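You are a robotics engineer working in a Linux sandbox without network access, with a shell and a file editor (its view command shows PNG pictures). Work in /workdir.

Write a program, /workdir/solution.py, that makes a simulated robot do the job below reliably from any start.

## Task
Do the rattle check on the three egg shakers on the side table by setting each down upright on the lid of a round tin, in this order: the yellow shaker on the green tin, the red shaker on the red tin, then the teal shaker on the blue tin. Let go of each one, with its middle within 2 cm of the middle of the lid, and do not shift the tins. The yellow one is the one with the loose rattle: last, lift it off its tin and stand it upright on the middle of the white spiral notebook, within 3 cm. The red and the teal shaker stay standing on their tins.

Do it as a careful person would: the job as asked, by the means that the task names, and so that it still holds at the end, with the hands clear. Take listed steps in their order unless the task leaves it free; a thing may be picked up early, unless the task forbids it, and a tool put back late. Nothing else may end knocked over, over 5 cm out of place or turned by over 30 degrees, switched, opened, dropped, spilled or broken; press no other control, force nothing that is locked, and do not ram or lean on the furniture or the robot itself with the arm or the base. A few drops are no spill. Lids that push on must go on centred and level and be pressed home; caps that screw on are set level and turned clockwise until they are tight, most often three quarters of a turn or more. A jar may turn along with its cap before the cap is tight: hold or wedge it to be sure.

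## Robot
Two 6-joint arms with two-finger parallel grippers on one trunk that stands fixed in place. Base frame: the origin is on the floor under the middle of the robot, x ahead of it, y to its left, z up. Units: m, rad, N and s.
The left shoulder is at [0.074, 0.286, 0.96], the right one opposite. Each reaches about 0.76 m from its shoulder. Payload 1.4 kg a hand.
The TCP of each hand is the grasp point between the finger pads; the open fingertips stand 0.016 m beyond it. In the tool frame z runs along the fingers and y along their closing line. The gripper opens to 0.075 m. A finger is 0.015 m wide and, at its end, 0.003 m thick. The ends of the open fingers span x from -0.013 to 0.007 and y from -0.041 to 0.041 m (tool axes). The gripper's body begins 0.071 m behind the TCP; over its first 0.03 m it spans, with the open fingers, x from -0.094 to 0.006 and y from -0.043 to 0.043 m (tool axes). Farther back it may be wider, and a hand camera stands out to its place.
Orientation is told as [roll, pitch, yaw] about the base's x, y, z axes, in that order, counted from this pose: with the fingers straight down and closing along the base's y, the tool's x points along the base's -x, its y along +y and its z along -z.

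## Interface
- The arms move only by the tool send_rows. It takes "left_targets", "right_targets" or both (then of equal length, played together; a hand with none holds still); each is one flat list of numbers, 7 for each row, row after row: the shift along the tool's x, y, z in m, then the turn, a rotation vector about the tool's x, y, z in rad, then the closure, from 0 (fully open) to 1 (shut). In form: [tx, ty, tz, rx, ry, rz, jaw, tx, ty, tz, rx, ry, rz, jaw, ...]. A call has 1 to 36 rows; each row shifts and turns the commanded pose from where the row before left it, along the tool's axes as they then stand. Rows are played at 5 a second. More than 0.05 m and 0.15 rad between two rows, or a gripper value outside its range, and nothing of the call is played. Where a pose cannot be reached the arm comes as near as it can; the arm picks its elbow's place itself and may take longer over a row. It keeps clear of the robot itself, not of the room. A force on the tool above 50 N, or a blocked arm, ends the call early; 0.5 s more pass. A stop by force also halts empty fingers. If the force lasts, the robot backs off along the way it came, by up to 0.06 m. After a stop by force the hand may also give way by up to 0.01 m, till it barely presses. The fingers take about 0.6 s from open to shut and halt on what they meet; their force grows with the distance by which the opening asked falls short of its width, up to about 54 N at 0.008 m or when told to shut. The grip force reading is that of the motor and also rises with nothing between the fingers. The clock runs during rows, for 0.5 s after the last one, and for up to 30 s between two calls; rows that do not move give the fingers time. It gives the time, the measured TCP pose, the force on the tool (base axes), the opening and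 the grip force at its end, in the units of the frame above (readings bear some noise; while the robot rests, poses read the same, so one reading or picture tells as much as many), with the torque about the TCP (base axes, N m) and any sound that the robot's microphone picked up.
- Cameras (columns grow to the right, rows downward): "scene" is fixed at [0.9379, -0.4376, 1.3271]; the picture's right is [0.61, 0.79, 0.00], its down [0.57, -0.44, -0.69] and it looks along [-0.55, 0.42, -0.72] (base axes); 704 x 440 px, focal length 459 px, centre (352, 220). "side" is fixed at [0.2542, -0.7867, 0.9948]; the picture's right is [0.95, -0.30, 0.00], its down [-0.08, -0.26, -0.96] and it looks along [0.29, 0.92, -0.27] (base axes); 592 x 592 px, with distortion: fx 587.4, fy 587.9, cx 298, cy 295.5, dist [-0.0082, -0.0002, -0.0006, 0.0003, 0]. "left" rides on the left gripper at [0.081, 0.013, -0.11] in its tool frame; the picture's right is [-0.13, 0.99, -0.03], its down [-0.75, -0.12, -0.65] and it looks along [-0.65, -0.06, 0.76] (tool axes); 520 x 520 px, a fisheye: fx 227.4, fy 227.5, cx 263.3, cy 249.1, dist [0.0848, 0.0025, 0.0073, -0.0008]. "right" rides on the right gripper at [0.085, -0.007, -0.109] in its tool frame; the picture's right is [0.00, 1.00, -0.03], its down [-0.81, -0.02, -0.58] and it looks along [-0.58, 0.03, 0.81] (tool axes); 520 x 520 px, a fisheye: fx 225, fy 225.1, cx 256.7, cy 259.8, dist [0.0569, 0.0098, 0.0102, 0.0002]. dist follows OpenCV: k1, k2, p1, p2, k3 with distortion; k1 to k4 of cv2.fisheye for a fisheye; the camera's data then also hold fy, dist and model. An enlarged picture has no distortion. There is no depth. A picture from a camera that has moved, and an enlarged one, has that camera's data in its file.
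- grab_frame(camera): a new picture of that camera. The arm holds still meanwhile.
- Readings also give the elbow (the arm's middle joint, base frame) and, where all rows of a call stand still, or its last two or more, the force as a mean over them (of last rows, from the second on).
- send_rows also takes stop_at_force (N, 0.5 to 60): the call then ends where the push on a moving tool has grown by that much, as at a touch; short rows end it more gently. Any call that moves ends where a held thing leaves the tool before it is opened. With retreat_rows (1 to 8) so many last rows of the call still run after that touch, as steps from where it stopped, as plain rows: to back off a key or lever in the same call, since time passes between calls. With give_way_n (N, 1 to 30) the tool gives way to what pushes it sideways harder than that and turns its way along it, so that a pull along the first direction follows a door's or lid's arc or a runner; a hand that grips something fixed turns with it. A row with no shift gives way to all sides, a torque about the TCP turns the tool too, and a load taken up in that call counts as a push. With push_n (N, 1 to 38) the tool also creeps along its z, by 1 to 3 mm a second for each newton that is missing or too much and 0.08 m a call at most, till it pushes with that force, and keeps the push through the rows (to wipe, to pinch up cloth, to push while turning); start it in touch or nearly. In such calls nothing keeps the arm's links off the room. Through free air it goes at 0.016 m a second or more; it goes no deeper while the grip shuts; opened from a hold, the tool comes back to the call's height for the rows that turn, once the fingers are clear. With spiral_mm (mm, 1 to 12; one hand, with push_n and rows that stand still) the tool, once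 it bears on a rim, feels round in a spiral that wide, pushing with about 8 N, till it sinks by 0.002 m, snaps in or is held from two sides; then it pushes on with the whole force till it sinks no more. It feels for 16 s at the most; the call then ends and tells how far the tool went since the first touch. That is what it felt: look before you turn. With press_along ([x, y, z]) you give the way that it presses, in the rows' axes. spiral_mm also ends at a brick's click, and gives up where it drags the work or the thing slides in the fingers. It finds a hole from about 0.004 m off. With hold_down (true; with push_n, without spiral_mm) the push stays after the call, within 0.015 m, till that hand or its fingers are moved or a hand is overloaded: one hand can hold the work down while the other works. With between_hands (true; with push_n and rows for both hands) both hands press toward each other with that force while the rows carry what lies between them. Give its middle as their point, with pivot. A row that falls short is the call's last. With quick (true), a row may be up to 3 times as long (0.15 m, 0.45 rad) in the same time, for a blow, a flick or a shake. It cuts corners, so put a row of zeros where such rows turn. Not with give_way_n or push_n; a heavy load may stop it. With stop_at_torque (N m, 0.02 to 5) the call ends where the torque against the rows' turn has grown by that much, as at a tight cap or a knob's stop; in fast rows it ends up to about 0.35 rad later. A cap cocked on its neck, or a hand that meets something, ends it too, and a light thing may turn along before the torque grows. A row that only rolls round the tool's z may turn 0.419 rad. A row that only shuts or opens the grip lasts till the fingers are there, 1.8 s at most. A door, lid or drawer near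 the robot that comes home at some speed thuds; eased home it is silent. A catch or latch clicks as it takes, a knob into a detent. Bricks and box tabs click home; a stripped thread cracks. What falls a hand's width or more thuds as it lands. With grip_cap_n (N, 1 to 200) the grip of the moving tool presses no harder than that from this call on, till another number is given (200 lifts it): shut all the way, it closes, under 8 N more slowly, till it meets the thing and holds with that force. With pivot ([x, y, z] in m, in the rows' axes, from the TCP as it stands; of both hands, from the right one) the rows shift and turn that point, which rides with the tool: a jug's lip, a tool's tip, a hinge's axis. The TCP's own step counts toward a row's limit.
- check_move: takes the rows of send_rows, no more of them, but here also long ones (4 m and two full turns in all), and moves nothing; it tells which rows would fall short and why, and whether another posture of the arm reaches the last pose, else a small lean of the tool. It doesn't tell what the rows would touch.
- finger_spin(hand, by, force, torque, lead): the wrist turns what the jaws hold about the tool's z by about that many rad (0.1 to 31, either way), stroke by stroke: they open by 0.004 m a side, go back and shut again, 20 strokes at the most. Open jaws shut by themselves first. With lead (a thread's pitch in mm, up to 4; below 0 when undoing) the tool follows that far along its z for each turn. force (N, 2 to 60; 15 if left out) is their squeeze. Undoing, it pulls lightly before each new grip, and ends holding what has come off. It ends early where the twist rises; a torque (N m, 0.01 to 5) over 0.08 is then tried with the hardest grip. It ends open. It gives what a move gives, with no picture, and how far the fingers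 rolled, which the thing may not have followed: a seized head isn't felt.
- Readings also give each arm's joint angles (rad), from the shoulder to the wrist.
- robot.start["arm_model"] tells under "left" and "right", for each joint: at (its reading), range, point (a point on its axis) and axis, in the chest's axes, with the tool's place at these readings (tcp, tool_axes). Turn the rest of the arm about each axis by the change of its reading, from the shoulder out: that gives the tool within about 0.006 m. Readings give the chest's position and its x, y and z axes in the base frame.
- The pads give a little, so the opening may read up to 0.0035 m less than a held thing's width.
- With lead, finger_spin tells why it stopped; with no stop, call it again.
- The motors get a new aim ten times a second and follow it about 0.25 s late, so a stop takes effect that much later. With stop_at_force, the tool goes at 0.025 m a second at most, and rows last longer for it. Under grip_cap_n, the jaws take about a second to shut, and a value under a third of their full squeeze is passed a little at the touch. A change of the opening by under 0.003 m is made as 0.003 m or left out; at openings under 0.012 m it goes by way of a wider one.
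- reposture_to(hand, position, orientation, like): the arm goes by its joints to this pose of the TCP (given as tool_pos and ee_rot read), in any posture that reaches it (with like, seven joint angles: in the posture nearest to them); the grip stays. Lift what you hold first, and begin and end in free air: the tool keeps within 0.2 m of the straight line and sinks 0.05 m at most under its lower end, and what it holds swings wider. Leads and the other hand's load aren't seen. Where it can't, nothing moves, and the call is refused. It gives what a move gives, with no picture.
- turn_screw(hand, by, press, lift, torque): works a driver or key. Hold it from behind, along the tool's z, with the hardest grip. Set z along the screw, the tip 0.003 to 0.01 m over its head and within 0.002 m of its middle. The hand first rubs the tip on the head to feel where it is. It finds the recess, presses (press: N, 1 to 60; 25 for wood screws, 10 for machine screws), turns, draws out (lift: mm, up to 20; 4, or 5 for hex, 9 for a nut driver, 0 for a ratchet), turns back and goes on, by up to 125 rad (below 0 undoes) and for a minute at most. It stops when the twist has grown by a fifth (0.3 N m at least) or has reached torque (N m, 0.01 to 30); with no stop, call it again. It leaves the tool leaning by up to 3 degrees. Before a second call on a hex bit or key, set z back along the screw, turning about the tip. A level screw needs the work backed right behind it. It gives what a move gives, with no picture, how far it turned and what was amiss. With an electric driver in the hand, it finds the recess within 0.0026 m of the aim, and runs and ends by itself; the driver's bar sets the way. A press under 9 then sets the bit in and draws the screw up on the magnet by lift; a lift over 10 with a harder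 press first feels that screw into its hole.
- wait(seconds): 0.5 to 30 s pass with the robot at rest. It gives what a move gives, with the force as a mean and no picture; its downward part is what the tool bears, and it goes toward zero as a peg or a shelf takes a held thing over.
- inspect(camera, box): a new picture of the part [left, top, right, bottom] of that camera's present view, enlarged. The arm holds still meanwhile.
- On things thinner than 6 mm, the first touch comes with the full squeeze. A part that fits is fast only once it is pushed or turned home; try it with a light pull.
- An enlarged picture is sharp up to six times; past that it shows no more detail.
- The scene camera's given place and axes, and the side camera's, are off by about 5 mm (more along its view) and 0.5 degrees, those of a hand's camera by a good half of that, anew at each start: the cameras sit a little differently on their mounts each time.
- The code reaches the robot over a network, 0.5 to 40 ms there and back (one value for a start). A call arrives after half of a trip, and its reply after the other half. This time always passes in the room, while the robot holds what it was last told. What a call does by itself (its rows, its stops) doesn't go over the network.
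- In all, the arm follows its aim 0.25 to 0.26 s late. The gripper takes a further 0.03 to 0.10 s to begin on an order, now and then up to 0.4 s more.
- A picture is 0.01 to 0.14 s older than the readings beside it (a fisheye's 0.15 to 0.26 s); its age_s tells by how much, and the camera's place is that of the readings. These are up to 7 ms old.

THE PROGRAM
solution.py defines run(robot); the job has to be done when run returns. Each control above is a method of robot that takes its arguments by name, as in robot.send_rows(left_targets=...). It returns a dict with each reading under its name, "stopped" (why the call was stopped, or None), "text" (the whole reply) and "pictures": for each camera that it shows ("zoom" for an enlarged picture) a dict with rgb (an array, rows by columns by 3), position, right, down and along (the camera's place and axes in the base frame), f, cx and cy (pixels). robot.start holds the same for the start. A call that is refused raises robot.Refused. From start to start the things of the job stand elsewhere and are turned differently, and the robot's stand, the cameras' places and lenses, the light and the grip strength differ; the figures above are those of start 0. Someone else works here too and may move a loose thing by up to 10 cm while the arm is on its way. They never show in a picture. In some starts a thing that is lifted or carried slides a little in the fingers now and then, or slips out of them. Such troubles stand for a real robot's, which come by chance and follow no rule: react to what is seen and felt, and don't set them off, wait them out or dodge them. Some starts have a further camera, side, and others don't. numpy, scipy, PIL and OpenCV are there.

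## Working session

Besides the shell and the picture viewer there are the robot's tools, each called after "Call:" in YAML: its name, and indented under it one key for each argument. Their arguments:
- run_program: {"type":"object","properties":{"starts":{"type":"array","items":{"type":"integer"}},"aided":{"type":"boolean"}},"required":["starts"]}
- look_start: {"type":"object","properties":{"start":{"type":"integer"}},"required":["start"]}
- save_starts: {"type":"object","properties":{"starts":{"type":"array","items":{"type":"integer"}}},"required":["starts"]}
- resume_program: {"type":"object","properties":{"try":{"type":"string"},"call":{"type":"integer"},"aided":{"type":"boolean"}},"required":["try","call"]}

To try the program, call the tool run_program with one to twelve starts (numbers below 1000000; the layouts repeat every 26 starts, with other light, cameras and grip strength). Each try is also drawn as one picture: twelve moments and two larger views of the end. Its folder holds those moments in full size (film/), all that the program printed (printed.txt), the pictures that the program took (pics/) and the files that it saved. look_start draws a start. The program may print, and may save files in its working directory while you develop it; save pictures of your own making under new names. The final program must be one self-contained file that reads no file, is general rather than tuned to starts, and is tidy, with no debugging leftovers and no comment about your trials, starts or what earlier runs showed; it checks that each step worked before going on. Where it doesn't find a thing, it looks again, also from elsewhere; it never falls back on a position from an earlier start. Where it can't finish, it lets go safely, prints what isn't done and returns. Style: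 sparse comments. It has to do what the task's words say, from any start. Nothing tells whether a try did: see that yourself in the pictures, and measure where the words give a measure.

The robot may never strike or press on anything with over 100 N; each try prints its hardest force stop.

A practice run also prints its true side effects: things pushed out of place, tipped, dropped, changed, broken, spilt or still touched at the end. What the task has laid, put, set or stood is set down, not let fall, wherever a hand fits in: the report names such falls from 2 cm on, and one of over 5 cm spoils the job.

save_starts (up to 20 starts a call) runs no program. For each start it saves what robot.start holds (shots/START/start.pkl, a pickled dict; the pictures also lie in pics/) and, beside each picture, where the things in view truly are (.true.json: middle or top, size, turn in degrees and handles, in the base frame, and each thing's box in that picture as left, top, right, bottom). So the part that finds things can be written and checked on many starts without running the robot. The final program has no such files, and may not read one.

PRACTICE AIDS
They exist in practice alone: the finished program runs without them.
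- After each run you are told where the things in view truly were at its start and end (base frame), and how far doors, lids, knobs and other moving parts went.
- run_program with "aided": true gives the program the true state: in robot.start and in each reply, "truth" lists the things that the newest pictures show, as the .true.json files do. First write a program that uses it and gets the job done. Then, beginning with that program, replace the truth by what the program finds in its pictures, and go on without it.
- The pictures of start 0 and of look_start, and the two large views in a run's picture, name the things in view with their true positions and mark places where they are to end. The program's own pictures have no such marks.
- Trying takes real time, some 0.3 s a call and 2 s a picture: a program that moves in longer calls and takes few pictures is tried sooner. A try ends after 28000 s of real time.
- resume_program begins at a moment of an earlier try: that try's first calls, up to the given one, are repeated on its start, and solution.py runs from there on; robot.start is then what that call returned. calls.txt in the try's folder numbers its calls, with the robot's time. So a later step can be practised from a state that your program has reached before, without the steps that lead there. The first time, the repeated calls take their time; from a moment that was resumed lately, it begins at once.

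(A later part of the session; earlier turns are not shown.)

```bash
cd /workdir && cat src/e_plan.py; diff -ru tmp/src_v6 src --exclude=__pycache__; cat tmp/build.sh; cat tmp/dbg.py
```

```text
Grip = namedtuple("Grip", "middle axis")
Goal = namedtuple("Goal", "support spot axis")
Stand = namedtuple("Stand", "cost index pose offset")
Move = namedtuple("Move", "hand grip pick place goal")
Stage = namedtuple("Stage", "cost first middle axis")
HOPELESS, DETOUR = 30.0, 8.0
APPROACH = 0.09
# Where on the pads a shaker's widest ring may sit, and at what cost: the fingertips give more reach and room.
PAD_SPOTS = np.array([[-0.001, 0, 0.006, 0], [0.0025, 0, 0.0095, 1.3]])
# Where room or reach is short, a shaker may be set on the rim of its foot, and a little before its spot.
LEEWAY = sorted(((lean / 4.6) ** 2 + (short / 0.008) ** 2, np.radians(lean), short)
                for lean in range(-12, 13, 3) for short in (0, 0.004, 0.008, 0.011, 0.014))


def shortfall(value, wanted):
    return np.maximum(1 - value / wanted, 0)


class Planner:
    """Chooses the arm, the grip, the poses and the ways, clear of the things, the wall and the robot."""

    def __init__(self, world, hands):
        self.world, self.hands = world, hands
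        self.visited = np.concatenate([np.c_[hand.balls_now()[:, :2], hand.radii] for hand in hands])
        self.bounds = self.wall = None
        self.ground, self.failed_picks, self.bumps = [], [], 0

    def bound_room(self):
        """There is room inside the hull of the table's top, the things and the robot as it started.

        Its side that runs along the table's edge is taken for the wall.
        """
        world = self.world
        things = [np.append(world.place(name)[:2], 0.01 if name in EGGS else 0.04) for name in world.known]
        self.ground += [thing[:2] for thing in things]
        chest = [[x, y, 0.02] for x in (-0.04, 0.16) for y in (-0.43, 0.43)]
        discs = np.array([*self.visited, *things, *chest])
        rims = discs[:, None, :2] + discs[:, None, 2:] * ring_points([(1, 0)], UP, 12)[:, :2]
        self.bounds = ConvexHull(np.r_[rims.reshape(-1, 2), world.wood]).equations
        along = np.sum(world.wood @ self.bounds[:, :2].T + self.bounds[:, 2] > -0.02, 0)
        self.wall = along >= max(along.max(), 180)

    def gaps(self, balls, skip=()):
        """How far each point is from the table, the things on it and the robot's chest."""
        world, height = self.world, balls[..., 2]
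        chest = np.abs(balls - [0.06, 0, 0]) - [0.11, 0.44, 0.865]
        gap = np.minimum(height - world.table, np.linalg.norm(np.maximum(chest, 0), axis=-1) - 0.01)
        for name in world.known - set(skip):
            place = world.place(name)
            aside, above, rounding = distance(balls, place), height - place[2], 0
            if name == BOOK:
                aside, above = world.book_gap(balls) - 0.005, above - 0.003
            elif name in TINS:
                aside = aside - TIN_RADIUS * world.tin_scale
            elif world.upright(name):
                above, rounding = above - 0.007, EGG_RADIUS * world.egg_scale
            else:
                rounding = EGG_HEIGHT / 2 * world.egg_scale
            outside = np.hypot(np.maximum(aside, 0), np.maximum(above, 0))
            gap = np.minimum(gap, outside + np.minimum(np.maximum(aside, above), 0) - rounding)
        return gap

    def costs(self, hand, tcp, axes, skip=()):
        arm = hand.posture(tcp, axes)
        cost = np.full(len(tcp), np.inf)
        able = (arm["spare_reach"] > 0.0015) & (arm["spare_angle"] > 0.04)
        if able.any():
            balls = hand.balls(tcp[able], axes[able])
            gap = self.gaps(balls, skip) - hand.radii
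            fingers, rest = gap[:, :2 * len(FINGER_BALLS)].min(1), gap[:, 2 * len(FINGER_BALLS):].min(1)
            beyond = (balls[..., :2] @ self.bounds[:, :2].T + hand.radii[:, None]).max(1) + self.bounds[:, 2]
            in_wall = beyond[:, self.wall].max(1, initial=-1) + 0.005 * min(self.bumps, 3)
            sight = tcp[able, None] + np.outer(np.linspace(0.3, 0.8, 4), hand.mount[0]) @ axes[able].transpose(0, 2, 1)
            cost[able] = (3 * np.minimum(shortfall(self.gaps(sight, skip).min(1), 0.015), 1) ** 2
                          + 8 * shortfall(rest, 0.035) ** 3 + 80 * shortfall(rest, 0.008) ** 2
                          + 3 * shortfall(fingers, 0.01) ** 2 + 30 * shortfall(fingers, 0.003) ** 2
                          + (np.maximum(beyond.max(1) + 0.015, 0) / 0.016) ** 3 + 22 * np.clip(in_wall / 0.008, 0, 1) ** 2
                          + 2 * shortfall(arm["spare_reach"][able], 0.016) ** 2
                          + 2 * shortfall(arm["spare_angle"][able], 0.25) ** 2
                          + 0.25 * arm["joints"][able, 5] ** 2 + 0.8 * (arm["joints"][able, 4] - np.pi / 2) ** 2)
        return cost

    def grips(self):
        """All the ways to hold a shaker, and what each costs."""
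        ways = [(tilt, 0) for tilt in (*range(-48, 62, 2), *range(72, 310, 12))]
        ways += [(tilt, slant) for tilt in range(0, 360, 30) for slant in (-80, -55, -30, 30, 55, 80)]
        tilt, slant = np.radians(ways * len(PAD_SPOTS)).T
        axis = np.c_[-np.sin(tilt) * np.cos(slant), np.sin(slant), -np.cos(tilt) * np.cos(slant)]
        ring = np.repeat(PAD_SPOTS, len(ways), 0)
        middle = ring[:, :3] - max(EGG_RINGS)[1] * self.world.egg_scale * axis * [1, 0, 1]
        return Grip(middle, axis), ring[:, 3] + np.minimum(2 * (tilt - 0.55) ** 2, 1) + 3 * (slant != 0)

    @staticmethod
    def turns_about(grips, axis):
        """The tool's attitudes, fingers down and about level, with a held shaker along axis; and each one's grip."""
        spins = turn(np.outer(np.radians(np.arange(0, 360, 5)), axis)) @ frame_about(axis, UP).T
        axes = spins @ frame_about(grips.axis, [0, 1, 0])[:, None]
        fit = (axes[..., 2, 2] < -0.4) & (np.abs(axes[..., 2, 1]) < 0.35)
        return axes[fit], np.nonzero(fit)[0]

    def picks(self, hand, grips, egg, stages):
        """For each grip: the least cost of holding the shaker so, the stage to take it from, and the pose."""
        least, picks = np.full(len(grips.axis), np.inf), {}
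        for stage in stages:
            axes, index = self.turns_about(grips, stage.axis)
            tcp = stage.middle - turned(axes, grips.middle[index])
            cost = self.costs(hand, tcp, axes, [egg]) + 8 * axes[:, 2, 1] ** 2
            for failed in self.failed_picks:
                cost += 7 * ((distance(tcp, failed[0]) < 0.015) & (np.sum(axes * failed[1], (1, 2)) > 2.85))
            above = hand.posture(tcp + APPROACH * UP, axes)
            for i in np.flatnonzero((cost < HOPELESS) & (above["spare_reach"] > 0) & (above["spare_angle"] > 0.02)):
                if stage.cost + cost[i] < least[index[i]]:
                    least[index[i]], picks[index[i]] = stage.cost + cost[i], (stage, (tcp[i], axes[i]))
        return least, picks

    def spot(self, goal):
        if goal.spot is None:
            return self.world.place(goal.support)
        return np.append(goal.spot, self.world.level(goal.support))

    def middle(self, goal):
        return self.spot(goal) + UP * self.world.egg_scale * egg_rise(goal.axis)

    def place(self, hand, grips, egg, goal, before):
        """The best grip and pose for leaving the shaker at goal, given each grip's cost so far; or None."""
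        middle = self.middle(goal)
        out = unit((middle - hand.kinematics.base) * [1, 1, 0])
        level, index = self.turns_about(grips, goal.axis)
        best = Stand(before.min() + HOPELESS, None, None, None)
        for extra, lean, short in LEEWAY if goal.axis[2] > 0.9 else LEEWAY[:1]:
            worth = before[index] + extra < best.cost
            level, index = level[worth], index[worth]
            if not worth.any():
                break
            axes = level @ turn([0, lean, 0])
            swing = (turned(axes, grips.axis[index]) - goal.axis) * EGG_HEIGHT / 2
            tcp = middle + swing - short * out - turned(axes, grips.middle[index])
            lift = np.maximum(self.world.level(goal.support) + TIP_ROOM - fingertip_level(tcp, axes), 0)
            tcp[:, 2] += lift
            cost = before[index] + extra + (lift / 0.002) ** 2 + self.costs(hand, tcp, axes, [egg])
            cost += 8 * axes[:, 2, 1] ** 2
            i = np.argmin(cost)
            if cost[i] < best.cost:
                best = Stand(cost[i], index[i], (tcp[i], axes[i]), -short * out)
            if not extra:
                arm = hand.posture(tcp, axes)
                hopeful = (arm["spare_reach"] > -0.04) & (arm["spare_angle"] > -0.2)
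                level, index = level[hopeful], index[hopeful]
        return best if best.pose else None

    def advance(self, egg, stages, goals):
        """The cheapest way to each goal that one more move from one of the stages can reach."""
        grips, grip_costs = self.grips()
        reached = {}
        for hand in self.hands:
            before, picks = self.picks(hand, grips, egg, stages)
            for number, goal in enumerate(goals):
                stand = self.place(hand, grips, egg, goal, before + grip_costs + DETOUR)
                if stand and (number not in reached or stand.cost < reached[number].cost):
                    stage, pick = picks[stand.index]
                    move = Move(hand, Grip(*(part[stand.index] for part in grips)), pick, stand.pose, goal)
                    reached[number] = Stage(stand.cost, stage.first or move, self.middle(goal), goal.axis)
        return list(reached.values())

    def free_spots(self, egg):
        """Roomy places on the bare table among the things, the nearer ones first."""
        world, hull = self.world, ConvexHull(self.ground)
        low, high = hull.min_bound - 0.01, hull.max_bound
        spots = np.mgrid[low[0]:high[0]:0.01, low[1]:high[1]:0.01].reshape(2, -1).T
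        spots = spots[(spots @ hull.equations[:, :2].T + hull.equations[:, 2]).max(1) < 0.01]
        room = np.min([world.book_gap(spots) + 0.01 if name == BOOK else distance(spots, world.place(name)) - 0.03
                       for name in world.known - {egg}], 0)
        far = np.min([distance(spots, hand.kinematics.base) for hand in self.hands], 0)
        chosen = []
        for i in np.argsort(far - 4 * np.minimum(room, 0.07)):
            if room[i] > 0.04 and all(distance(spots[i], spot) > 0.07 for spot in chosen):
                chosen.append(spots[i])
        return chosen[:3]

    def plan(self, egg, goal):
        """The next move toward goal, or None. It may end on a free spot, to turn, stand up or regrip the shaker."""
        self.bound_room()
        spots, upright = self.free_spots(egg), self.world.upright(egg)
        standing = [Goal(TABLE, spot, UP) for spot in spots]
        lying = [Goal(TABLE, spot, axis) for spot in spots for axis in directions([LYING], range(0, 360, 30))]
        stages = [Stage(0.0, None, self.world.place(egg), self.world.axis[egg])]
        ends = self.advance(egg, stages, [goal]) if upright else []
        for turns in range(1 if upright else 3):
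            if any(end.cost < DETOUR * (2 if upright else 3 + turns) for end in ends):
                break
            stages = self.advance(egg, stages, lying) if turns else stages
            ends += self.advance(egg, self.advance(egg, stages, standing), [goal])
        note("   plans", [round(end.cost - DETOUR, 1) for end in ends])  #dbg
        return min(ends, key=lambda end: end.cost).first if ends else None

    def hover(self, hand, pose, egg):
        """The least height over pose at which the hand has room to err and its camera looks down on the spot."""
        heights = np.array([0.018, 0.03, 0.045, 0.06, 0.075])
        tcp, axes = pose[0] + np.outer(heights, UP), np.tile(pose[1], (len(heights), 1, 1))
        gap = (self.gaps(hand.balls(tcp, axes), [egg]) - hand.radii).min(1)
        good = (gap > 0.018) & (heights + (pose[1] @ hand.mount[0])[2] > 0.022)
        return heights[np.argmax(good)] if good.any() else heights[-1]

    def route(self, hand, goal, skip=(), grip=None):
        """Poses that lead up, across and down to goal. A held shaker is kept as low as is safe."""
        start = hand.pose
        aside = frame_about(UP, goal[0] - start[0])[0]
        (halfway,), (half_turned,) = between(start, goal, [0.5])
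        out = halfway - hand.kinematics.base
        attitudes = [(0, half_turned), (1, attitude(np.arctan2(out[1], out[0]), 0.5))]
        best = np.inf, None
        for height in self.world.table + np.array([0.05, 0.062, 0.075, 0.09, 0.11, 0.135, 0.16, 0.2, 0.26, 0.32, 0.38]):
            for (cost, via), bow in product(attitudes, (0, 0.03, -0.03, 0.06, -0.06, 0.1, -0.1)):
                straight = not cost and not bow
                way = [(np.append(tcp[:2], max(tcp[2], height)), axes)
                       for tcp, axes in (start, (halfway + bow * aside, via), goal)] + [goal]
                cost += 8 * abs(bow) + (25 if grip else 3) * (height - self.world.table)
                if cost >= best[0]:
                    continue
                legs = [between(a, b, np.linspace(0, 1, 10)) for a, b in zip(way, way[1:3])]
                tcp, axes = map(np.concatenate, zip(*legs))
                gap = (self.gaps(hand.balls(tcp, axes), skip) - hand.radii).min()
                if grip:
                    lower_half = tcp + axes @ grip.middle - 0.007 * UP
                    gap = min(gap, self.gaps(lower_half, skip).min() - EGG_RADIUS * self.world.egg_scale + 0.008)
                costs = np.minimum(self.costs(hand, tcp, axes, skip), 80)
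                cost += costs.mean() + 0.3 * (costs.max() - costs[0]) + 25 * shortfall(gap, 0.026) ** 2
                if cost < best[0]:
                    best = cost, [way[0], way[2], goal] if straight else way
        note("   route", round(best[0], 1), best[1] and [(w[0] - [0, 0, self.world.table]).round(3) for w in best[1]])  #dbg
        return best[1] if best[0] < HOPELESS else None

    def parking(self, idle, worker, poses):
        """A pose in which the idle arm leaves room for the worker's poses, or None if it is best where it is."""
        legs = [between(a, b, np.linspace(0, 1, 4)) for a, b in zip([worker.pose] + poses, poses)]
        tcp, axes = map(np.concatenate, zip(*legs))
        swept = np.r_[worker.balls(tcp, axes), worker.balls(tcp[3:] + 0.12 * UP, axes[3:])]
        tree = cKDTree(swept.reshape(-1, 3))

        def room(balls):
            return (tree.query(balls)[0] - idle.radii).min(-1) - 0.045

        if room(idle.balls_now()) > 0.05:
            return None
        heading, out, height = np.mgrid[-1.6:1.6:0.1, 0.24:0.37:0.04, 0:0.09:0.04].reshape(3, -1)
        tcp = idle.kinematics.base + np.c_[out * np.cos(heading), out * np.sin(heading), height - 0.04]
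        axes = attitude(heading, 0.15)
        balls = idle.balls(tcp, axes)
        cost = self.costs(idle, tcp, axes) + 30 * shortfall(room(balls), 0.1) ** 2
        cost += 10 * shortfall((self.gaps(balls) - idle.radii).min(1), 0.06) ** 2
        best = np.argmin(cost + 4 * np.linalg.norm(tcp - idle.pose[0], axis=1))
        return tcp[best], axes[best]
diff -ru '--exclude=__pycache__' tmp/src_v6/a_kin.py src/a_kin.py
--- tmp/src_v6/a_kin.py	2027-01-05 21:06:17.414716757 +0000
+++ src/a_kin.py	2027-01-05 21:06:17.433579855 +0000
@@ -34,6 +34,10 @@
     return (axes @ vectors[..., None])[..., 0]
 
 
+def twisted(pose, twist):
+    return pose[0] + twist[..., :3], turn(twist[..., 3:]) @ pose[1]
+
+
 def attitude(heading, tilt, roll=0.0):
     """Tool axes with the fingers leaning by tilt from straight down toward heading."""
     angles = np.stack(np.broadcast_arrays(heading, -np.asarray(tilt), roll), -1)
diff -ru '--exclude=__pycache__' tmp/src_v6/c_world.py src/c_world.py
--- tmp/src_v6/c_world.py	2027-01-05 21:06:17.414622236 +0000
+++ src/c_world.py	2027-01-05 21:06:17.433685075 +0000
@@ -71,8 +71,7 @@
     def correct(self, side, pose, jacobian, state):
         """Moves tool poses by an arm's error: a shift, and a turn of each joint."""
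         error = state[self.part[side]]
-        twist = error[3:] @ jacobian
-        return pose[0] + error[:3] + twist[..., :3], turn(twist[..., 3:]) @ pose[1]
+        return twisted((pose[0] + error[:3], pose[1]), error[3:] @ jacobian)
 
     def camera(self, view, state=None):
         state = self.state if state is None else state
diff -ru '--exclude=__pycache__' tmp/src_v6/d_hand.py src/d_hand.py
--- tmp/src_v6/d_hand.py	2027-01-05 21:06:17.414677306 +0000
+++ src/d_hand.py	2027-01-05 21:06:17.433446494 +0000
@@ -2,7 +2,7 @@
 
 OPENING = 0.075
 GRIP_FORCE = 18
-FEEL_STEP = 0.003
+SHOULDER_LAG = 0.015
 TIP_ROOM = 0.002
 SOFTNESS = np.array([1, 1, 1, 2, 2, 2])
 FINGER_BALLS = np.array([[0.003, 0.038, 0.012, 0.004], [-0.009, 0.038, 0.012, 0.004], [0.002, 0.041, -0.008, 0.005],
@@ -112,7 +112,11 @@
         return False
 
     def travel(self, poses, speed):
-        return self.follow([self.reading(pose) for pose in poses], speed)
+        """Moves through true poses. A rising shoulder is led by its friction, or the hand would dip first."""
+        reads = [self.read] + [self.reading(pose) for pose in poses]
+        shoulder = self.kinematics.solve(*map(np.array, zip(*reads)))["joints"][:, 1]
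+        legs = zip(reads, reads[1:], np.clip(np.diff(shoulder), -SHOULDER_LAG, 0))
+        return self.follow([twisted(end, lead * self.jacobian(*end)[1]) for *ends, lead in legs for end in ends], speed)
 
     def nudge(self, shift, axes=None, speed=0.04):
         """Shifts the aim, and turns it by what the tool lacks of axes. This works off the joints' slack."""
@@ -122,32 +126,32 @@
         out = unit((arm["knuckle"][0] - self.kinematics.base) * [1, 1, 0])
         return self.follow([(tcp + 1.2 * min(arm["spare_reach"][0] - 0.0005, 0) * out, axes)], speed)
 
-    def sink(self, depth):
-        """Lowers the aim the way the soft joints yield to a push from below, so that a touch drags nothing."""
+    def press(self, lead):
+        """Leads the joints as they would yield to a push from below, the shoulder by lead: so a touch drags nothing."""
         top, jacobian = self.read[0][2], self.jacobian(*self.read)
-        twist = (SOFTNESS * jacobian[:, 2]) @ jacobian
-        twist *= -depth / twist[2]
-        self.follow([(self.aim[0] + twist[:3], turn(twist[3:]) @ self.aim[1])], 0.04)
+        give = SOFTNESS * jacobian[:, 2]
+        self.follow([twisted(self.read, lead / give[1] * give @ jacobian)], 0.06)
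         return top - self.read[0][2]
 
     def touch_down(self, gap):
-        """Sinks by about gap, till the arm lags as what is held bears on something. Tells whether it does."""
-        lag = 0.0
-        while gap > -0.012 and lag < np.clip(FEEL_STEP + 2.5 * gap, FEEL_STEP, 0.025):
-            sunk = self.sink(FEEL_STEP)
-            note("   sink gap %.1f sunk %.1f" % (gap * 1000, sunk * 1000), self.read[0], ((self.read[0] - self.aim[0]) * 1000).round(1))  #dbg
-            gap, lag = gap - sunk, max(lag + FEEL_STEP - sunk, 0)
-        self.sink(-lag - FEEL_STEP)
+        """Sinks by about gap, till what is held bears on something, and eases off. Tells whether it bears."""
+        extra = 0.0
+        while gap > -0.012 and extra < np.clip(0.005 + 4 * gap, 0.005, 0.03):
+            sunk = self.press(SHOULDER_LAG + extra)
+            note("   sink gap %.1f sunk %.1f" % (gap * 1000, sunk * 1000), "extra %.1f" % (extra * 1000), self.read[0], ((self.read[0] - self.aim[0]) * 1000).round(1))  #dbg
+            gap, extra = gap - sunk, extra + 1.4 * (0.003 - sunk)
+        self.press(0)
         return gap > -0.012
 
     def free_fingertips(self, level):
         """Rises till the fingers can open without dragging what lies under them."""
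-        for _ in range(6):
+        for step in range(6):
             if fingertip_level(*self.pose) > level + TIP_ROOM:
                 break
             note("   !! free tips", fingertip_level(*self.pose) - level)  #dbg
-            self.sink(-FEEL_STEP)
+            self.press(-SHOULDER_LAG - 0.002 * step)
 
     def grip(self, closure):
+        self.press(0)
         self.closure = closure
         self.send(self.still(4), grip_cap_n=GRIP_FORCE)
diff -ru '--exclude=__pycache__' tmp/src_v6/f_job.py src/f_job.py
--- tmp/src_v6/f_job.py	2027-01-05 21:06:17.414703057 +0000
+++ src/f_job.py	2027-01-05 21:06:17.433860665 +0000
@@ -219,8 +219,11 @@
             self.look()
         else:
             raise Setback(f"the hand does not settle over the {goal.support}")
-        self.nudge(np.append(0.7 * lack[:2], min(0.002 - gap, 0)))
-        bears = hand.touch_down(self.underside(goal)[2] - self.planner.spot(goal)[2])
+        for _ in range(3):
+            if lack[2] < -0.005:
+                self.nudge(np.append(0.7 * lack[:2], lack[2] + 0.003))
+                lack = self.planner.spot(goal) + stand.offset - self.underside(goal)
+        bears = hand.touch_down(-lack[2])
         self.look()
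         lack = self.planner.spot(goal) - self.underside(goal)
         note("   down", (lack * 1000).round(1), "offset", (stand.offset * 1000).round(1))  #dbg
@@ -233,9 +236,10 @@
         self.hand.grip(0.0)
 
     def withdraw(self, height=0.15):
-        rise = self.world.table + height - self.hand.pose[0][2]
+        tcp, axes = self.hand.pose
+        rise = self.world.table + height - tcp[2]
         if rise > 0.02:
-            self.hand.follow([(self.hand.aim[0] + rise * UP, self.hand.aim[1])], 0.06)
+            self.hand.travel([(tcp + rise * UP, axes)], 0.06)
 
     def set_down(self, egg, goal):
         if not any(self.lower(goal, self.carry(egg, goal)) for _ in range(3)):
#!/bin/bash
# build.sh [final]
cd /workdir
if [ "$1" = final ]; then cat src/[a-f]_*.py | grep -v '#dbg' > solution.py; else cat src/[a-f]_*.py tmp/dbg.py > solution.py; fi
python3 -c "import ast;ast.parse(open('/workdir/solution.py').read())" && wc -l solution.py

import pickle,time
np.set_printoptions(precision=4,suppress=True,linewidth=250)
NOTES=[];REC={}
def note(*a): NOTES.append(' '.join(map(str,a)))
class Recorder:
    def __init__(s,robot):
        s.robot=robot;s.start=dict(robot.start);s.Refused=robot.Refused;s.calls=[];REC['r']=s;s.truth=robot.start.get('truth');s.time=0;s.t0=time.process_time()
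        if NOSIDE and int(abs(s.start['pictures']['scene']['position'][0])*1e4+.5)%2: s.start['pictures']={k:v for k,v in s.start['pictures'].items() if k!='side'};note('no side camera')
    def __getattr__(s,name):
        def call(**kw):
            r=s.tamper(name,kw) or getattr(s.robot,name)(**kw);s.calls.append((name,kw,r));s.time=r.get('time',s.time)
            if r.get('pictures'): s.truth=r.get('truth')
            for k in r:
                if 'sound' in k or 'heard' in k: note('   !! sound',k,r[k])
            return r
        return call
    def tamper(s,name,kw):
        key=[k for k in kw if k.endswith('_targets')]
        if not DROP or not key or len(kw)>1: return
        rows=np.reshape(kw[key[0]],(-1,7))
        if rows[0,6]<1 or np.linalg.norm(rows[:,:3],axis=1).sum()<0.09: return
        rng=REC.setdefault('rng',np.random.default_rng(DROP+int(abs(s.start['pictures']['scene']['position'][1])*1e4)))
        REC.setdefault('due',rng.integers(4));REC['due']-=1
        if REC['due']!=-1: return
        n=rng.integers(3,len(rows)-1);rows=rows[:n+1].copy();rows[-1,6]=0.15
        s.robot.send_rows(**{key[0]:[float(x) for x in rows.ravel()]})
        r=dict(s.robot.send_rows(**{key[0]:[0,0,0,0,0,0,1]*4}));r['stopped']='test drop';return r
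    def close(s):
        note('END time',s.time,'calls',len(s.calls),'cpu %.0f'%(time.process_time()-s.t0))
        open('notes.txt','w').write('\n'.join(NOTES)+'\n');pickle.dump((s.start,s.calls),open('rec.pkl','wb'))
def report(job,tag,egg=None):
    w=job.world;r=REC['r'];o=f'  [{len(r.calls)} t{r.time}] {tag} '+','.join(n[0]+n.split()[-1][0]+('' if n==BOOK or w.seen[n].clear else '?') for n in w.seen)
    h=job.hand
    if h: o+=f' z{(h.pose[0][2]-w.table)*1000:.0f} off {((h.pose[0]-h.read[0])*1000).round(0)}'
    T=[t for t in r.truth or [] if 'size' in t]
    tins=[t for t in T if t['name'].endswith(' tin')];eggs=[t for t in T if t['name']=='egg shaker']
    if tins: o+=f" dh{(w.table-tins[0]['foot_top_z'][0])*1000:.1f} sc {w.egg_scale:.3f} {w.tin_scale:.3f}"
    if eggs and h:
        t=min(eggs,key=lambda t:np.linalg.norm(t['centre']-(w.place(egg) if egg else h.pose[0])));o+=f" | egg {t['centre']} tilt {t['tilt']}"
        if egg: o+=f" est tilt {np.degrees(np.arccos(w.axis[egg][2])):.0f} on {w.rests_on[egg]} err {((w.place(egg)-t['centre'])*1000).round(1)}"
        if tins: o+=f" up {(t['centre'][2]-t['size'][2]/2-tins[0]['foot_top_z'][0])*1000:.1f}"
        if w.held: o+=f" est-true {((h.pose[0]+h.pose[1]@job.grip.middle-t['centre'])*1000).round(1)} esttilt {np.degrees(np.arccos(min(1,(h.pose[1]@job.grip.axis)[2]))):.0f}"
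    note(o)
NOSIDE=True
DROP=0
```

```bash
cd /workdir && cat tmp/jlag.py; cat tmp/shift.py; cat tmp/chk.py; ls runs | tail -30
```

```text
import sys,glob,re,pickle,numpy as np
sys.path.insert(0,'/workdir');import solution as S
np.set_printoptions(precision=0,suppress=True,linewidth=250)
V=sys.argv[1]=='v'
for d in sorted(sum([glob.glob('/workdir/runs/'+a+'*') for a in sys.argv[2:]],[])):
    s,c=pickle.load(open(d+'/rec.pkl','rb'))
    aim={k:S.tool_pose(s,k) for k in S.SIDES};K={k:S.Kinematics(s,k) for k in S.SIDES};H={k:[] for k in S.SIDES}
    q=lambda side,p:K[side].solve(p[0][None],p[1][None])['joints'][0]
    for i,(n,kw,r) in enumerate(c,1):
        if n!='send_rows': continue
        key=[k for k in kw if k.endswith('targets')][0];side=key.split('_')[0]
        p,R=aim[side];rows=np.reshape(kw[key],(-1,7));qs=[q(side,(p,R))]
        for row in rows: p,R=p+R@row[:3],R@S.turn(row[3:6]);qs.append(q(side,(p,R)))
        rd=S.tool_pose(r,side);dz=(p-aim[side][0])[2]
        aim[side]=rd if r['stopped'] else (p,R)
        lag=qs[-1]-q(side,rd);mv=qs[-1]-qs[max(0,len(qs)-6)]
        H[side].append((mv,lag))
        if V: print(i,side[0],len(rows),'G' if 'grip_cap_n' in kw else ' ','dz %.0f'%(dz*1000),'move',mv[1:4]*1000,'lag',lag[1:4]*1000,'read-aim',(rd[0]-p)*1000)
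    o=''
    for k in S.SIDES:
        if len(H[k])>10:
            mv,lag=map(np.array,zip(*H[k]))
            o+=f' | {k[0]} '+'  '.join('%3.0f/%3.0f'%(1000*np.median(lag[mv[:,j]>0.04,j]) if (mv[:,j]>0.04).any() else np.nan,1000*np.median(lag[mv[:,j]<-0.04,j]) if (mv[:,j]<-0.04).any() else np.nan) for j in range(4))
    print(d[14:],o)
"""When do the tins move?"""
import sys,glob,re,pickle,numpy as np
np.set_printoptions(precision=1,suppress=True,linewidth=250)
for d in sorted(sum([glob.glob('/workdir/runs/'+a+'*') for a in sys.argv[1:]],[]),key=lambda d:(d[:17],int(d.split('start')[1]))):
    s,c=pickle.load(open(d+'/rec.pkl','rb'))
    L=open(d+'/notes.txt').read().split('\n')
    last={t['name']:(0,np.array(t['centre'])) for t in s['truth'] if t['name'].endswith(' tin')}
    for i,(n,kw,r) in enumerate(c,1):
        for t in r.get('truth') or []:
            if t['name'].endswith(' tin') and r.get('pictures'):
                p=np.array(t['centre'])
                if t['name'] in last and np.linalg.norm(p-last[t['name']][1])>0.0019:
                    k=[j for j,l in enumerate(L) if l.startswith(f'  [{i} ')]
                    ctx=[l.strip()[:14] for l in L[k[0]-3:k[0]+2] if not l.startswith('  [')] if k else None
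                    print(d[14:],t['name'],last[t['name']][0],i,(p-last[t['name']][1])*1000,ctx)
                last[t['name']]=i,p
"""Summary of aided runs from the recorded truth."""
import sys,glob,re,pickle,numpy as np,collections
for d in sorted(sum([glob.glob('/workdir/runs/'+a+'*') for a in sys.argv[1:]],[]),key=lambda d:(d[:17],int(d.split('start')[1]))):
    t=open(d+'/notes.txt').read()
    held=[l for l in t.split('\n') if 'est-true' in l]
    tilt=[int(re.search(r' tilt (\d+)',l)[1]) for l in held]
    sb=collections.Counter(l[:70] for l in t.split('\n') if 'SETBACK' in l or '!!' in l)
    print(d[14:],re.search(r'END.*',t)[0][4:],'done',t.count('DONE'),'maxtilt',max(tilt or [0]),dict(sb))
015_start5
015_start6
015_start7
016_start52
016_start58
016_start60
016_start62
016_start64
016_start67
016_start69
016_start70
016_start71
016_start74
016_start75
016_start77
017_start52
017_start58
017_start60
017_start62
017_start67
017_start70
017_start74
017_start75
018_start74
019_start52
019_start60
019_start67
019_start70
019_start74
019_start75
```

```bash
cd /workdir && cat src/b_vision.py
```

```text
# Shapes at scale 1, as (radius, height) rings about a shaker's middle and a lid's top.
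EGG_RADIUS, EGG_HEIGHT = 0.022, 0.056
TIN_RADIUS, TIN_HEIGHT = 0.030, 0.022
BOOK_SIZE = np.array([0.163, 0.228, 0.012])
EGG_RINGS = [(0.0111, -0.028), (0.019, -0.02), (0.022, -0.0061), (0.0192, 0.0114), (0.0111, 0.0237), (0.0005, 0.028)]
LID_RINGS = [(0.0295, -0.009), (0.0295, -0.001), (0.0287, 0.0)]
PRINTED_RING = 0.0244
HUES = {"red": (-25, 14), "yellow": (33, 68), "green": (80, 155), "teal": (158, 205), "blue": (203, 260)}
EGGS = ["yellow shaker", "red shaker", "teal shaker"]
TINS = ["green tin", "red tin", "blue tin"]
BOOK, TABLE = "notebook", "table"
SIDES, FIXED_CAMERAS = ("left", "right"), ("scene", "side")
NEAREST = 0.06

Sighting = namedtuple("Sighting", "trust view ray angle")


def frame_about(axis, hint):
    """Rows: a first direction square to hint, a second one toward hint, and axis."""
    first = np.cross(hint, axis)
    if np.linalg.norm(first) < 1e-4:
        first = np.cross(np.eye(3)[np.argmin(np.abs(axis))], axis)
    first = unit(first)
    return np.stack([first, np.cross(axis, first), axis], -2)


def ring_points(rings, axis, count=32):
    angle = np.linspace(0, 2 * np.pi, count, endpoint=False)
    points = [np.c_[r * np.cos(angle), r * np.sin(angle), np.full(count, z)] for r, z in rings]
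    return np.concatenate(points) @ frame_about(axis, axis)


def egg_extent(cosine):
    """How far a shaker reaches from its middle in a direction that has this cosine to its axis."""
    sine = np.sqrt(np.maximum(1 - cosine**2, 0))
    return np.max([r * sine + z * cosine for r, z in EGG_RINGS], 0)


def hue_sat_val(rgb):
    flat = np.ascontiguousarray(rgb, np.float32).reshape(-1, 1, 3)
    hue, sat, val = np.moveaxis(cv2.cvtColor(flat, cv2.COLOR_RGB2HSV).reshape(rgb.shape), -1, 0)
    return (hue + 60) % 360 - 60, sat, val


def colour_match(rgb, colour, wood_hue):
    """0 to 1 for each pixel. Red and yellow are told from the wood by the wood's own hue."""
    hue, sat, val = hue_sat_val(rgb)
    low, high = HUES[colour]
    if colour == "red":
        low, high, soft, least = -45, wood_hue - 9, 5, 0.50
    elif colour == "yellow":
        low, high, soft, least = wood_hue + 8, 74, 5, 0.52
    else:
        low, high, soft, least = low - 10, high + 5, 12, 0.24
    inside = np.clip(0.5 + np.minimum(hue - low, high - hue) / soft, 0, 1)
    return inside * np.clip(0.5 + (sat - least) / 0.12, 0, 1) * np.clip((sat * val - 5) / 6, 0, 1)


class View:
    """One picture with its lens. Points are in the camera's own axes."""

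    def __init__(self, picture, source=None):
        self.source = source
        self.tool = self.mount = self.jacobian = None
        self.rgb = cv2.GaussianBlur(np.asarray(picture["rgb"], np.float32), (0, 0), 0.7)
        self.size = np.array(self.rgb.shape[1::-1])
        self.position = np.array(picture["position"], float)
        axes = np.array([picture["right"], picture["down"], picture["along"]], float).T
        self.axes = Rotation.from_matrix(axes).as_matrix()
        self.f = np.array([picture["f"], picture.get("fy", picture["f"])], float)
        self.centre = np.array([picture["cx"], picture["cy"]]) - 0.5
        self.fisheye = picture.get("model") == "fisheye"
        self.dist = np.r_[picture.get("dist", []), np.zeros(5)][:5]

    def bend(self, angle):
        return angle * np.polyval(np.r_[self.dist[3::-1], 1], angle**2)

    def pixels(self, points):
        flat, depth = points[..., :2], points[..., 2:]
        if self.fisheye:
            off = np.linalg.norm(flat, axis=-1, keepdims=True) + 1e-12
            return flat / off * self.bend(np.arctan2(off, depth)) * self.f + self.centre
        flat = flat / np.maximum(depth, 1e-3)
        return flat * self.stretch(flat) * self.f + self.centre

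    def stretch(self, flat):
        square = np.minimum(np.sum(flat**2, -1, keepdims=True), 1.5)
        return np.polyval([self.dist[4], self.dist[1], self.dist[0], 1], square)

    def rays(self, pixels):
        seen = (np.asarray(pixels, float) - self.centre) / self.f
        if self.fisheye:
            off = np.linalg.norm(seen, axis=-1, keepdims=True) + 1e-12
            table = np.linspace(0, 1.7, 200)
            angle = np.interp(off, self.bend(table), table)
            return np.concatenate([seen / off * np.sin(angle), np.cos(angle)], -1)
        flat = seen
        for _ in range(4):
            flat = seen / self.stretch(flat)
        return unit(np.concatenate([flat, np.ones_like(flat[..., :1])], -1))

    def shows(self, points, border=2):
        pixels = self.pixels(points)
        inside = np.all((pixels > border) & (pixels < self.size - 1 - border), -1)
        return inside & (unit(points)[..., 2] > 0.42)

    def sample(self, points):
        pixels = np.clip(self.pixels(points), -10, 5000).astype(np.float32)
        grid = pixels.reshape(len(pixels), -1, 2)
        return cv2.remap(self.rgb, grid, None, cv2.INTER_LINEAR).reshape(points.shape)


def wood_hue_in(rgb, fallback=23.0):
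    hue, sat, val = hue_sat_val(rgb)
    wood = (hue > 10) & (hue < 37) & (sat > 0.55) & (val > 25)
    if wood.mean() < 0.02:
        return fallback
    order = np.argsort(hue[wood])
    weight = np.cumsum(((sat * val)[wood] ** 2)[order])
    return float(hue[wood][order][np.searchsorted(weight, weight[-1] / 2)])


def blob_seeds(view, name):
    """Rough places, at scale 1, of the blobs that have the thing's colour."""
    radius = EGG_RADIUS if name in EGGS else TIN_RADIUS
    colour = name.split()[0]
    smooth = cv2.GaussianBlur(view.rgb, (0, 0), 1.0)
    wood_hue = wood_hue_in(smooth[::3, ::3])
    seeds = []
    for shift in {"red": (-3, 1), "yellow": (2, 7)}.get(colour, (0,)):
        mask = (colour_match(smooth, colour, wood_hue + shift) > 0.6).astype(np.uint8)
        mask = cv2.morphologyEx(mask, cv2.MORPH_CLOSE, np.ones((3, 3) if name in EGGS else (5, 5)))
        mask = cv2.morphologyEx(mask, cv2.MORPH_OPEN, np.ones((3, 3)))
        blobs = cv2.findContours(mask, cv2.RETR_EXTERNAL, cv2.CHAIN_APPROX_NONE)[0]
        for blob in sorted(blobs, key=cv2.contourArea, reverse=True)[:12]:
            area = cv2.contourArea(blob)
            if area < 50 or area < 0.6 * cv2.contourArea(cv2.convexHull(blob)):
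                continue
            rim = view.rays(cv2.convexHull(blob)[:, 0])
            frame = frame_about(unit(rim.mean(0)), UP)
            flat = rim @ frame.T
            middle, size = cv2.minEnclosingCircle((1000 * flat[:, :2] / flat[:, 2:]).astype(np.float32))
            size *= 0.00085 if name in EGGS else 0.00103
            found = [(unit(np.r_[middle, 1000] @ frame), size)]
            if name in EGGS:
                x, y, w, h = cv2.boundingRect(blob)
                filled = cv2.drawContours(np.zeros((h + 2, w + 2), np.uint8), [blob], 0, 1, -1, offset=(1 - x, 1 - y))
                _, width, _, (u, v) = cv2.minMaxLoc(cv2.distanceTransform(filled, cv2.DIST_L2, 5))
                here, beside = view.rays([[x + u - 1, y + v - 1], [x + u - 1 + width, y + v - 1]])
                found.append((here, 1.03 * np.linalg.norm(here - beside)))
            for ray, size in found:
                seed = ray * radius / size
                if NEAREST < radius / size < 2.6 and not any(alike(seed, s, 0.3 * radius, 0.12) for s in seeds):
                    seeds.append(seed)
    return seeds


def alike(a, b, across, deeper):
    far_a, far_b = np.linalg.norm(a), np.linalg.norm(b)
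    return np.linalg.norm(a / far_a - b / far_b) * far_a < across and abs(np.log(far_a / far_b)) < deeper


def outward_normals(loop):
    normals = unit(np.roll(loop, -1, 0) - np.roll(loop, 1, 0) + 1e-12)[:, ::-1] * [1, -1]
    return normals * np.sign(np.sum(normals * loop))


def strongest(response, offsets, scope):
    """Offset and height of each row's peak; a peak out of scope has no height."""
    peak = np.argmax(response * np.exp(-0.5 * (offsets / (1.5 * scope)) ** 2), 1)
    return offsets[peak], response[np.arange(len(peak)), peak] * (np.abs(offsets[peak]) < scope)


def robust_fit(design, miss, trust, grain):
    """Least squares that shun outliers. Gives the solution, the normal matrix and how well each edge fits."""
    change = np.zeros(3)
    for width in (2.0, 1.2, 0.8, 0.6, 0.6):
        error = (miss - design @ change) / grain
        weighted = design.T * trust / (1 + (error / width) ** 2) ** 2
        normal = weighted @ design + 0.05 * np.eye(3)
        change = np.linalg.solve(normal, weighted @ miss)
    return change, normal, trust * np.exp(-0.5 * (error / 0.9) ** 2)


class Outline:
    """A thing's outline in a view: fitted to the colours first, then to the edges."""

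    COUNT = 56

    def __init__(self, view, name, place, up, axis=None):
        self.view, self.name, self.colour = view, name, name.split()[0]
        self.place, self.up, self.axis = np.array(place, float), up, up if axis is None else axis
        self.radius = EGG_RADIUS if name in EGGS else TIN_RADIUS
        self.body = ring_points(EGG_RINGS if name in EGGS else LID_RINGS, self.axis)
        self.ring = self.support = self.purity = self.match = 0.0
        self.right_colour = False
        self.trace()
        around = view.sample(self.lift(self.points[:, None] * np.linspace(1.5, 3, 6)[:, None]))
        self.wood_hue = wood_hue_in(around, None) or wood_hue_in(view.rgb[::6, ::6])
        if self.colour == "red":  # its shadow is reddish too
            own_hue = np.median(hue_sat_val(view.sample(self.lift(0.4 * self.points)))[0])
            self.wood_hue = np.clip(own_hue + 17, self.wood_hue - 8, self.wood_hue)
        self.close_up = view.fisheye and self.far < 0.225
        self.elevation = -up @ self.frame[2]
        if self.close_up:
            self.search(0.025, 16)
        if self.close_up or (self.search(0.0625) > 0.2 and self.search(0.0225) > 0.25):
            for _ in range(3):
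                self.fit_edges()
            self.judge_inside()

    def trace(self):
        self.far = np.linalg.norm(self.place)
        self.frame = frame_about(self.place / self.far, self.axis)
        flat = self.flatten(self.body)
        hull = flat[cv2.convexHull((flat * 1000).astype(np.float32), returnPoints=False)[:, 0]]
        hull = np.r_[hull, hull[:1]]
        length = np.r_[0, np.cumsum(np.linalg.norm(np.diff(hull, axis=0), axis=1))]
        at = np.linspace(0, length[-1], self.COUNT, endpoint=False)
        self.points = np.c_[np.interp(at, length, hull[:, 0]), np.interp(at, length, hull[:, 1])]
        self.normals = outward_normals(self.points)
        self.design = np.c_[self.normals, np.sum(self.normals * self.points, 1) / self.radius]
        ends = self.view.pixels(self.lift(np.array([[0, 0], [0.001, 0], [0, 0.001]])))
        self.pixel = 0.001 / max(np.linalg.norm(ends[1:] - ends[0], axis=1).mean(), 1e-3)

    def flatten(self, body):
        points = (self.place + body) @ self.frame.T
        return points[:, :2] / np.maximum(points[:, 2:], 0.01) * self.far

    def lift(self, flat):
        return self.place + flat @ self.frame[:2]

    def across(self, offsets):
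        points = self.lift(self.points[:, None] + offsets[:, None] * self.normals[:, None])
        return self.view.sample(points), self.view.shows(points)

    def shift(self, change):
        self.place = self.lift(change[:2]) / (1 + change[2] / self.radius)
        self.trace()

    def sharpness(self, offsets):
        """Near the hand a shaker lies in shadow, and its rim shows by sharpness more than by colour."""
        along = self.normals[:, None, ::-1] * [1, -1] * self.pixel
        flat = self.points[:, None] + offsets[:, None] * self.normals[:, None]
        steps = [flat + out * self.pixel * self.normals[:, None] for out in (-3.8, -1.8, -1, 1, 1.8, 3.8)]
        rgb = np.mean([[self.view.sample(self.lift(at + k * along)) for k in (-1.7, 0, 1.7)] for at in steps], 1)
        before, here, after = np.sqrt(rgb[1::2] + 10) - np.sqrt(rgb[::2] + 10)
        peak = np.linalg.norm(here, axis=2) + 1e-6
        return peak - np.clip(np.maximum(np.sum(before * here, 2), np.sum(after * here, 2)) / peak, 0, peak)

    def search(self, fineness, reach=8):
        step = fineness * self.radius
        band = int(np.clip(round(max(0.14 * self.radius, 2 * self.pixel) / step), 2, 14))
        span = int(1.5 * reach) + 8
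        rgb, seen = self.across(np.arange(-span - band, span + band + 1) * step)
        own = colour_match(rgb, self.colour, self.wood_hue)
        if self.close_up:
            own += 0.5 * (1 - own) * np.clip((36 - rgb.max(2)) / 16, 0, 1)
        if self.name in TINS and self.elevation < 0.4:
            own[self.normals[:, 1] > 0.6] = 0  # seen so flat, a lid mirrors the room
        total = np.cumsum(own, 1) / band
        drop = 2 * total[:, band:-band] - total[:, :-2 * band] - total[:, 2 * band:]
        proof = drop = np.maximum(drop, -0.2) * seen[:, 2 * band:]
        moves = np.mgrid[-reach:reach + 1, -reach:reach + 1, -5:6].reshape(3, -1).T
        if self.close_up:
            sharp = self.sharpness((np.arange(-span, span + 1) + 0.5) * step)
            proof = cv2.dilate(drop, np.ones((1, 5)), anchor=(4, 0)) - 2 / (1 + (sharp / 0.22) ** 1.5)
        index = np.clip(np.floor(moves @ self.design.T).astype(int) + span, 0, 2 * span)
        score = proof[np.arange(self.COUNT), index].mean(1) - self.close_up * 0.008 * moves[:, 2] ** 2
        if self.close_up and self.name in TINS:
            design, ridge = self.printed_ring((np.arange(-span - 2, span + 3) + 0.5) * step, 2)
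            score += 1.5 * np.clip(ridge / 0.08, 0, 1)[np.arange(self.COUNT), np.floor(moves @ design.T).astype(int) + span].mean(1)
        best = np.argmax(score)
        self.shift(moves[best] * step)
        self.match = drop[np.arange(self.COUNT), index[best]].mean()
        return self.match

    def rim_edges(self, offsets, scope):
        if self.close_up:
            miss, strength = strongest(self.sharpness(offsets), offsets, scope)
            return self.design, miss, np.clip(strength / 0.16 - 0.6, 0, 1)
        rgb, seen = self.across(offsets)
        inner = self.across(-scope * np.array([0.8, 1.2, 1.7, 2.1]))[0]
        own = colour_match(inner, self.colour, self.wood_hue).max(1)
        contrast = rgb[:, -4:].mean(1) - rgb[:, 2:6].mean(1) + 1e-6
        if self.name in TINS:
            paint = np.percentile(inner.reshape(-1, 3), 35, axis=0)
            white = unit(1.6 * paint.max() * np.array([1, 0.93, 0.82]) - paint + 1e-6)
            contrast -= np.outer(contrast @ white, white) * (0.85 if self.radius < 25 * self.pixel else 0)
        slope = np.sum((rgb[:, 4:] - rgb[:, :-4]) * unit(contrast)[:, None], 2)
        miss, strength = strongest(slope, offsets[2:-2], scope)
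        return self.design, miss, np.clip(strength / 4 - 0.3, 0, 1) * (own > 0.4) * seen.all(1)

    def printed_ring(self, offsets, flank):
        """How much paler than its flanks each offset from the lid's printed ring is."""
        flat = self.flatten(ring_points([(PRINTED_RING, 0)], self.axis, self.COUNT))
        normals = outward_normals(flat)
        points = self.lift(flat[:, None] + offsets[:, None] * normals[:, None])
        rgb = self.view.sample(points)
        pale = rgb.min(-1) / (np.median(rgb.max(-1)) + 5)
        ridge = pale[:, flank:-flank] - np.maximum(pale[:, 2 * flank:], pale[:, :-2 * flank])
        shown = self.view.shows(points).all(1, keepdims=True) & (self.elevation * self.radius > 3 * self.pixel)
        return np.c_[normals, np.sum(normals * flat, 1) / self.radius], ridge * shown

    def ring_edges(self, offsets, scope):
        design, ridge = self.printed_ring(offsets, 5)
        miss, strength = strongest(ridge, offsets[5:-5], scope)
        return design, miss, np.clip(strength / 0.03 - 0.4, 0, 1)

    def edges(self):
        grain = max(self.pixel, 0.02 * self.radius)
        scope = max(2.2 * grain, 0.09 * self.radius)
        offsets = np.arange(-scope - 1.5 * grain, scope + 1.6 * grain, grain / 3)
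        parts = [self.rim_edges(offsets, scope)]
        if self.name in TINS:
            parts.append(self.ring_edges(offsets, scope))
        return (*map(np.concatenate, zip(*parts)), grain)

    def fit_edges(self, strictness=1):
        design, miss, trust, grain = self.edges()
        change, normal, fits = robust_fit(design, miss, trust, grain / strictness)
        self.support, self.ring = fits[:self.COUNT].mean(), fits[self.COUNT:].sum() / self.COUNT
        spread = np.linalg.inv(normal) * (1.2 * grain) ** 2
        self.spread = spread + np.diag([0.0004, 0.0004, 0.007 * self.radius + 0.25 * self.pixel]) ** 2
        self.shift(change)

    def along(self, axis):
        """A shaker's outline fitted anew, turned about its bulk to lie along axis."""
        other = copy(self)
        other.axis, other.body = axis, ring_points(EGG_RINGS, axis)
        other.place = self.place + 0.0015 * (axis - self.axis)
        other.trace()
        for strictness in (1, 1, 1.4):
            other.fit_edges(strictness)
        return other

    def axis_fits(self, axes):
        rough = max(map(self.along, axes[::5]), key=lambda o: o.support)
        return np.array([rough.along(axis).support for axis in axes])

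    def judge_inside(self):
        middle = self.points.mean(0)
        points = self.lift(middle + (self.points - middle)[:, None] * np.sqrt(np.linspace(0.02, 0.75, 14))[:, None])
        rgb = self.view.sample(points)
        self.purity = colour_match(rgb, self.colour, self.wood_hue).mean()
        hue, sat, _ = hue_sat_val(rgb)
        low, high = HUES[self.colour]
        vivid = np.percentile(sat, 70) > {"red": 0.6, "yellow": 0.62, "teal": 0.42}.get(self.colour, 0.28)
        self.right_colour = vivid and low < np.median(hue[sat >= np.median(sat)]) < high
        if self.name == "red shaker":
            lid = Outline(self.view, "red tin", self.place * TIN_RADIUS / EGG_RADIUS, self.up)
            self.ring = lid.ring if alike(lid.place, self.place, 0.014, 0.6) else 0.0

    @property
    def merit(self):
        return self.support + self.match + (self.ring if self.name in TINS else 0)

    @property
    def clear(self):
        """Good enough to say by itself that the thing is there."""
        if self.name in TINS:
            return self.right_colour and self.support > 0.5 and self.match > 0.5 and self.ring > 0.5
        good = self.merit > 1.15 if self.close_up else self.merit > 1.32 and self.support > 0.66
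        return good and self.likely and self.right_colour and self.match > 0.55 and self.purity > 0.75

    @property
    def likely(self):
        """Good enough where the thing is expected anyway."""
        if self.name in TINS and self.close_up:
            return self.elevation > 0.15 and self.support + self.match / 2 + self.ring / 4 > 0.62 and self.purity > 0.25
        if self.name in TINS:
            return self.elevation > 0.35 and self.support > 0.35 and self.match > 0.38 and self.purity > 0.4
        if self.close_up:
            return self.ring < 0.5 and self.support + self.match / 2 > 0.58
        return self.ring < 0.5 and self.right_colour and self.support > 0.5 and self.match > 0.42 and self.purity > 0.75


FINGER_EDGE = np.array([[-0.035, 0.0387, -0.021], [-0.008, 0.0381, 0.017], [0.0073, 0.0394, 0.017],
                        [0.006, 0.046, -0.0115], [0.006, 0.0573, -0.039]])


def seat_camera(view, place, axes):
    """The hand camera's place in the tool, corrected so that the open fingers' edges fit."""
    points, ahead = [], []
    for edge in (FINGER_EDGE, FINGER_EDGE * [1, -1, 1]):
        for a, b, count in zip(edge, edge[1:], (9, 4, 8, 9)):
            points.append(a + np.outer((np.arange(count) + 0.5) / count, b - a))
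            ahead.append(points[-1] + 0.001 * unit(b - a))
    points, ahead = np.concatenate(points), np.concatenate(ahead)
    normals = unit(view.pixels((ahead - place) @ axes) - view.pixels((points - place) @ axes))[:, ::-1] * [1, -1]
    shade = np.log(view.rgb + 15)
    for step in (0.0015, 0.0003):
        places = place + step * np.mgrid[-6:7, -6:7, -6:7].reshape(3, -1).T
        pixels = view.pixels((points - places[:, None]) @ axes)
        one, other = (cv2.remap(shade, (pixels + n).astype(np.float32), None, cv2.INTER_LINEAR)
                      for n in (normals, -normals))
        place = places[np.argmax(np.sqrt(np.linalg.norm(one - other, axis=2) + 0.02).mean(1))]
    return place


class TopView:
    """A picture redrawn from above on a level plane."""

    def __init__(self, view, camera, middle, half, cell):
        self.eye, axes = camera
        self.cell, self.corner, self.height = cell, middle[:2] - half, middle[2]
        steps = np.arange(-half, half, cell)
        self.xy = middle[:2] + np.stack(np.meshgrid(steps, steps), -1)
        points = (np.dstack([self.xy, np.full(self.xy.shape[:2], middle[2])]) - self.eye) @ axes
        self.rgb, self.seen = view.sample(points), view.shows(points)

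    def at(self, layer, xy):
        column, row = np.moveaxis(np.clip(np.rint((xy - self.corner) / self.cell), 0, len(layer) - 1).astype(int), -1, 0)
        return layer[row, column]

    def wood(self):
        hue, sat, val = hue_sat_val(cv2.GaussianBlur(self.rgb, (0, 0), 1))
        return self.seen & (np.abs(hue - wood_hue_in(self.rgb)) < 9) & (sat > 0.56) & (val > 14)


def fit_book(top, size, reach):
    """Score, middle and turn of the written page within reach of the top view's middle."""
    plain = cv2.medianBlur(top.rgb.astype(np.uint8), 7).astype(np.float32)
    _, sat, val = hue_sat_val(plain)
    paper = np.clip((0.52 - sat) / 0.1, 0, 1) * np.clip((val - 30) / 20, 0, 1) * top.seen
    grey = top.rgb.mean(2)
    ink = (grey < 0.8 * cv2.morphologyEx(grey, cv2.MORPH_CLOSE, np.ones((7, 7)))) * cv2.erode(paper, np.ones((3, 3)))
    shade, wood = np.log(plain + 10), top.wood()
    window = (int(0.7 * size[0] / top.cell),) * 2
    inside = np.clip(cv2.blur(ink, window) / 0.08, 0, 1) * cv2.blur(paper - 3.0 * wood, window)

    along = np.linspace(-0.85, 0.85, 9)
    normals = np.repeat([[1.0, 0], [0, 1], [-1, 0], [0, -1]], len(along), 0)
    border = (normals + normals[:, ::-1] * np.tile(along, 4)[:, None]) * size[:2] / 2

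    def best(middles, angles, band):
        results = []
        for angle in angles:
            spin = turn([0, 0, angle])[:2, :2]
            edge, out = middles[:, None] + border @ spin.T, normals @ spin.T
            flank = np.maximum(np.sum((top.eye[:2] - edge) * out, 2), 0) * size[2] / (top.eye[2] - top.height)
            inner, deeper, outer = edge - band * out, edge - (band + 0.012) * out, edge + (band + flank[..., None]) * out
            step = np.linalg.norm(top.at(shade, inner) - top.at(shade, outer), axis=2)
            step -= np.linalg.norm(top.at(shade, inner) - top.at(shade, deeper), axis=2)
            proof = np.clip(step / 0.5, 0, 1) * top.at(paper, inner) - top.at(wood, inner)
            proof = np.where(top.at(top.seen, outer) & top.at(top.seen, deeper), proof, 0.25).mean(1)
            score = proof * np.clip(top.at(wood, outer).mean(1) / 0.12, 0.3, 1)
            near_best = score > score.max() - 0.004
            results.append((score.max(), middles[near_best & (distance(middles, middles[np.argmax(score)]) < 0.012)].mean(0), angle))
        return max(results, key=lambda result: result[0])

    hopeful = (inside > 0.35) & (distance(top.xy, top.xy.mean((0, 1))) < reach)
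    middles = top.xy[::3, ::3][hopeful[::3, ::3]]
    if not len(middles):
        return 0.0, None, None
    _, middle, angle = best(middles, np.radians(np.arange(0, 180, 4)), 0.008)
    fine = middle + 0.002 * np.mgrid[-5:6, -5:6].reshape(2, -1).T
    return best(fine, angle + np.radians(np.arange(-4, 5)), 0.005)
```

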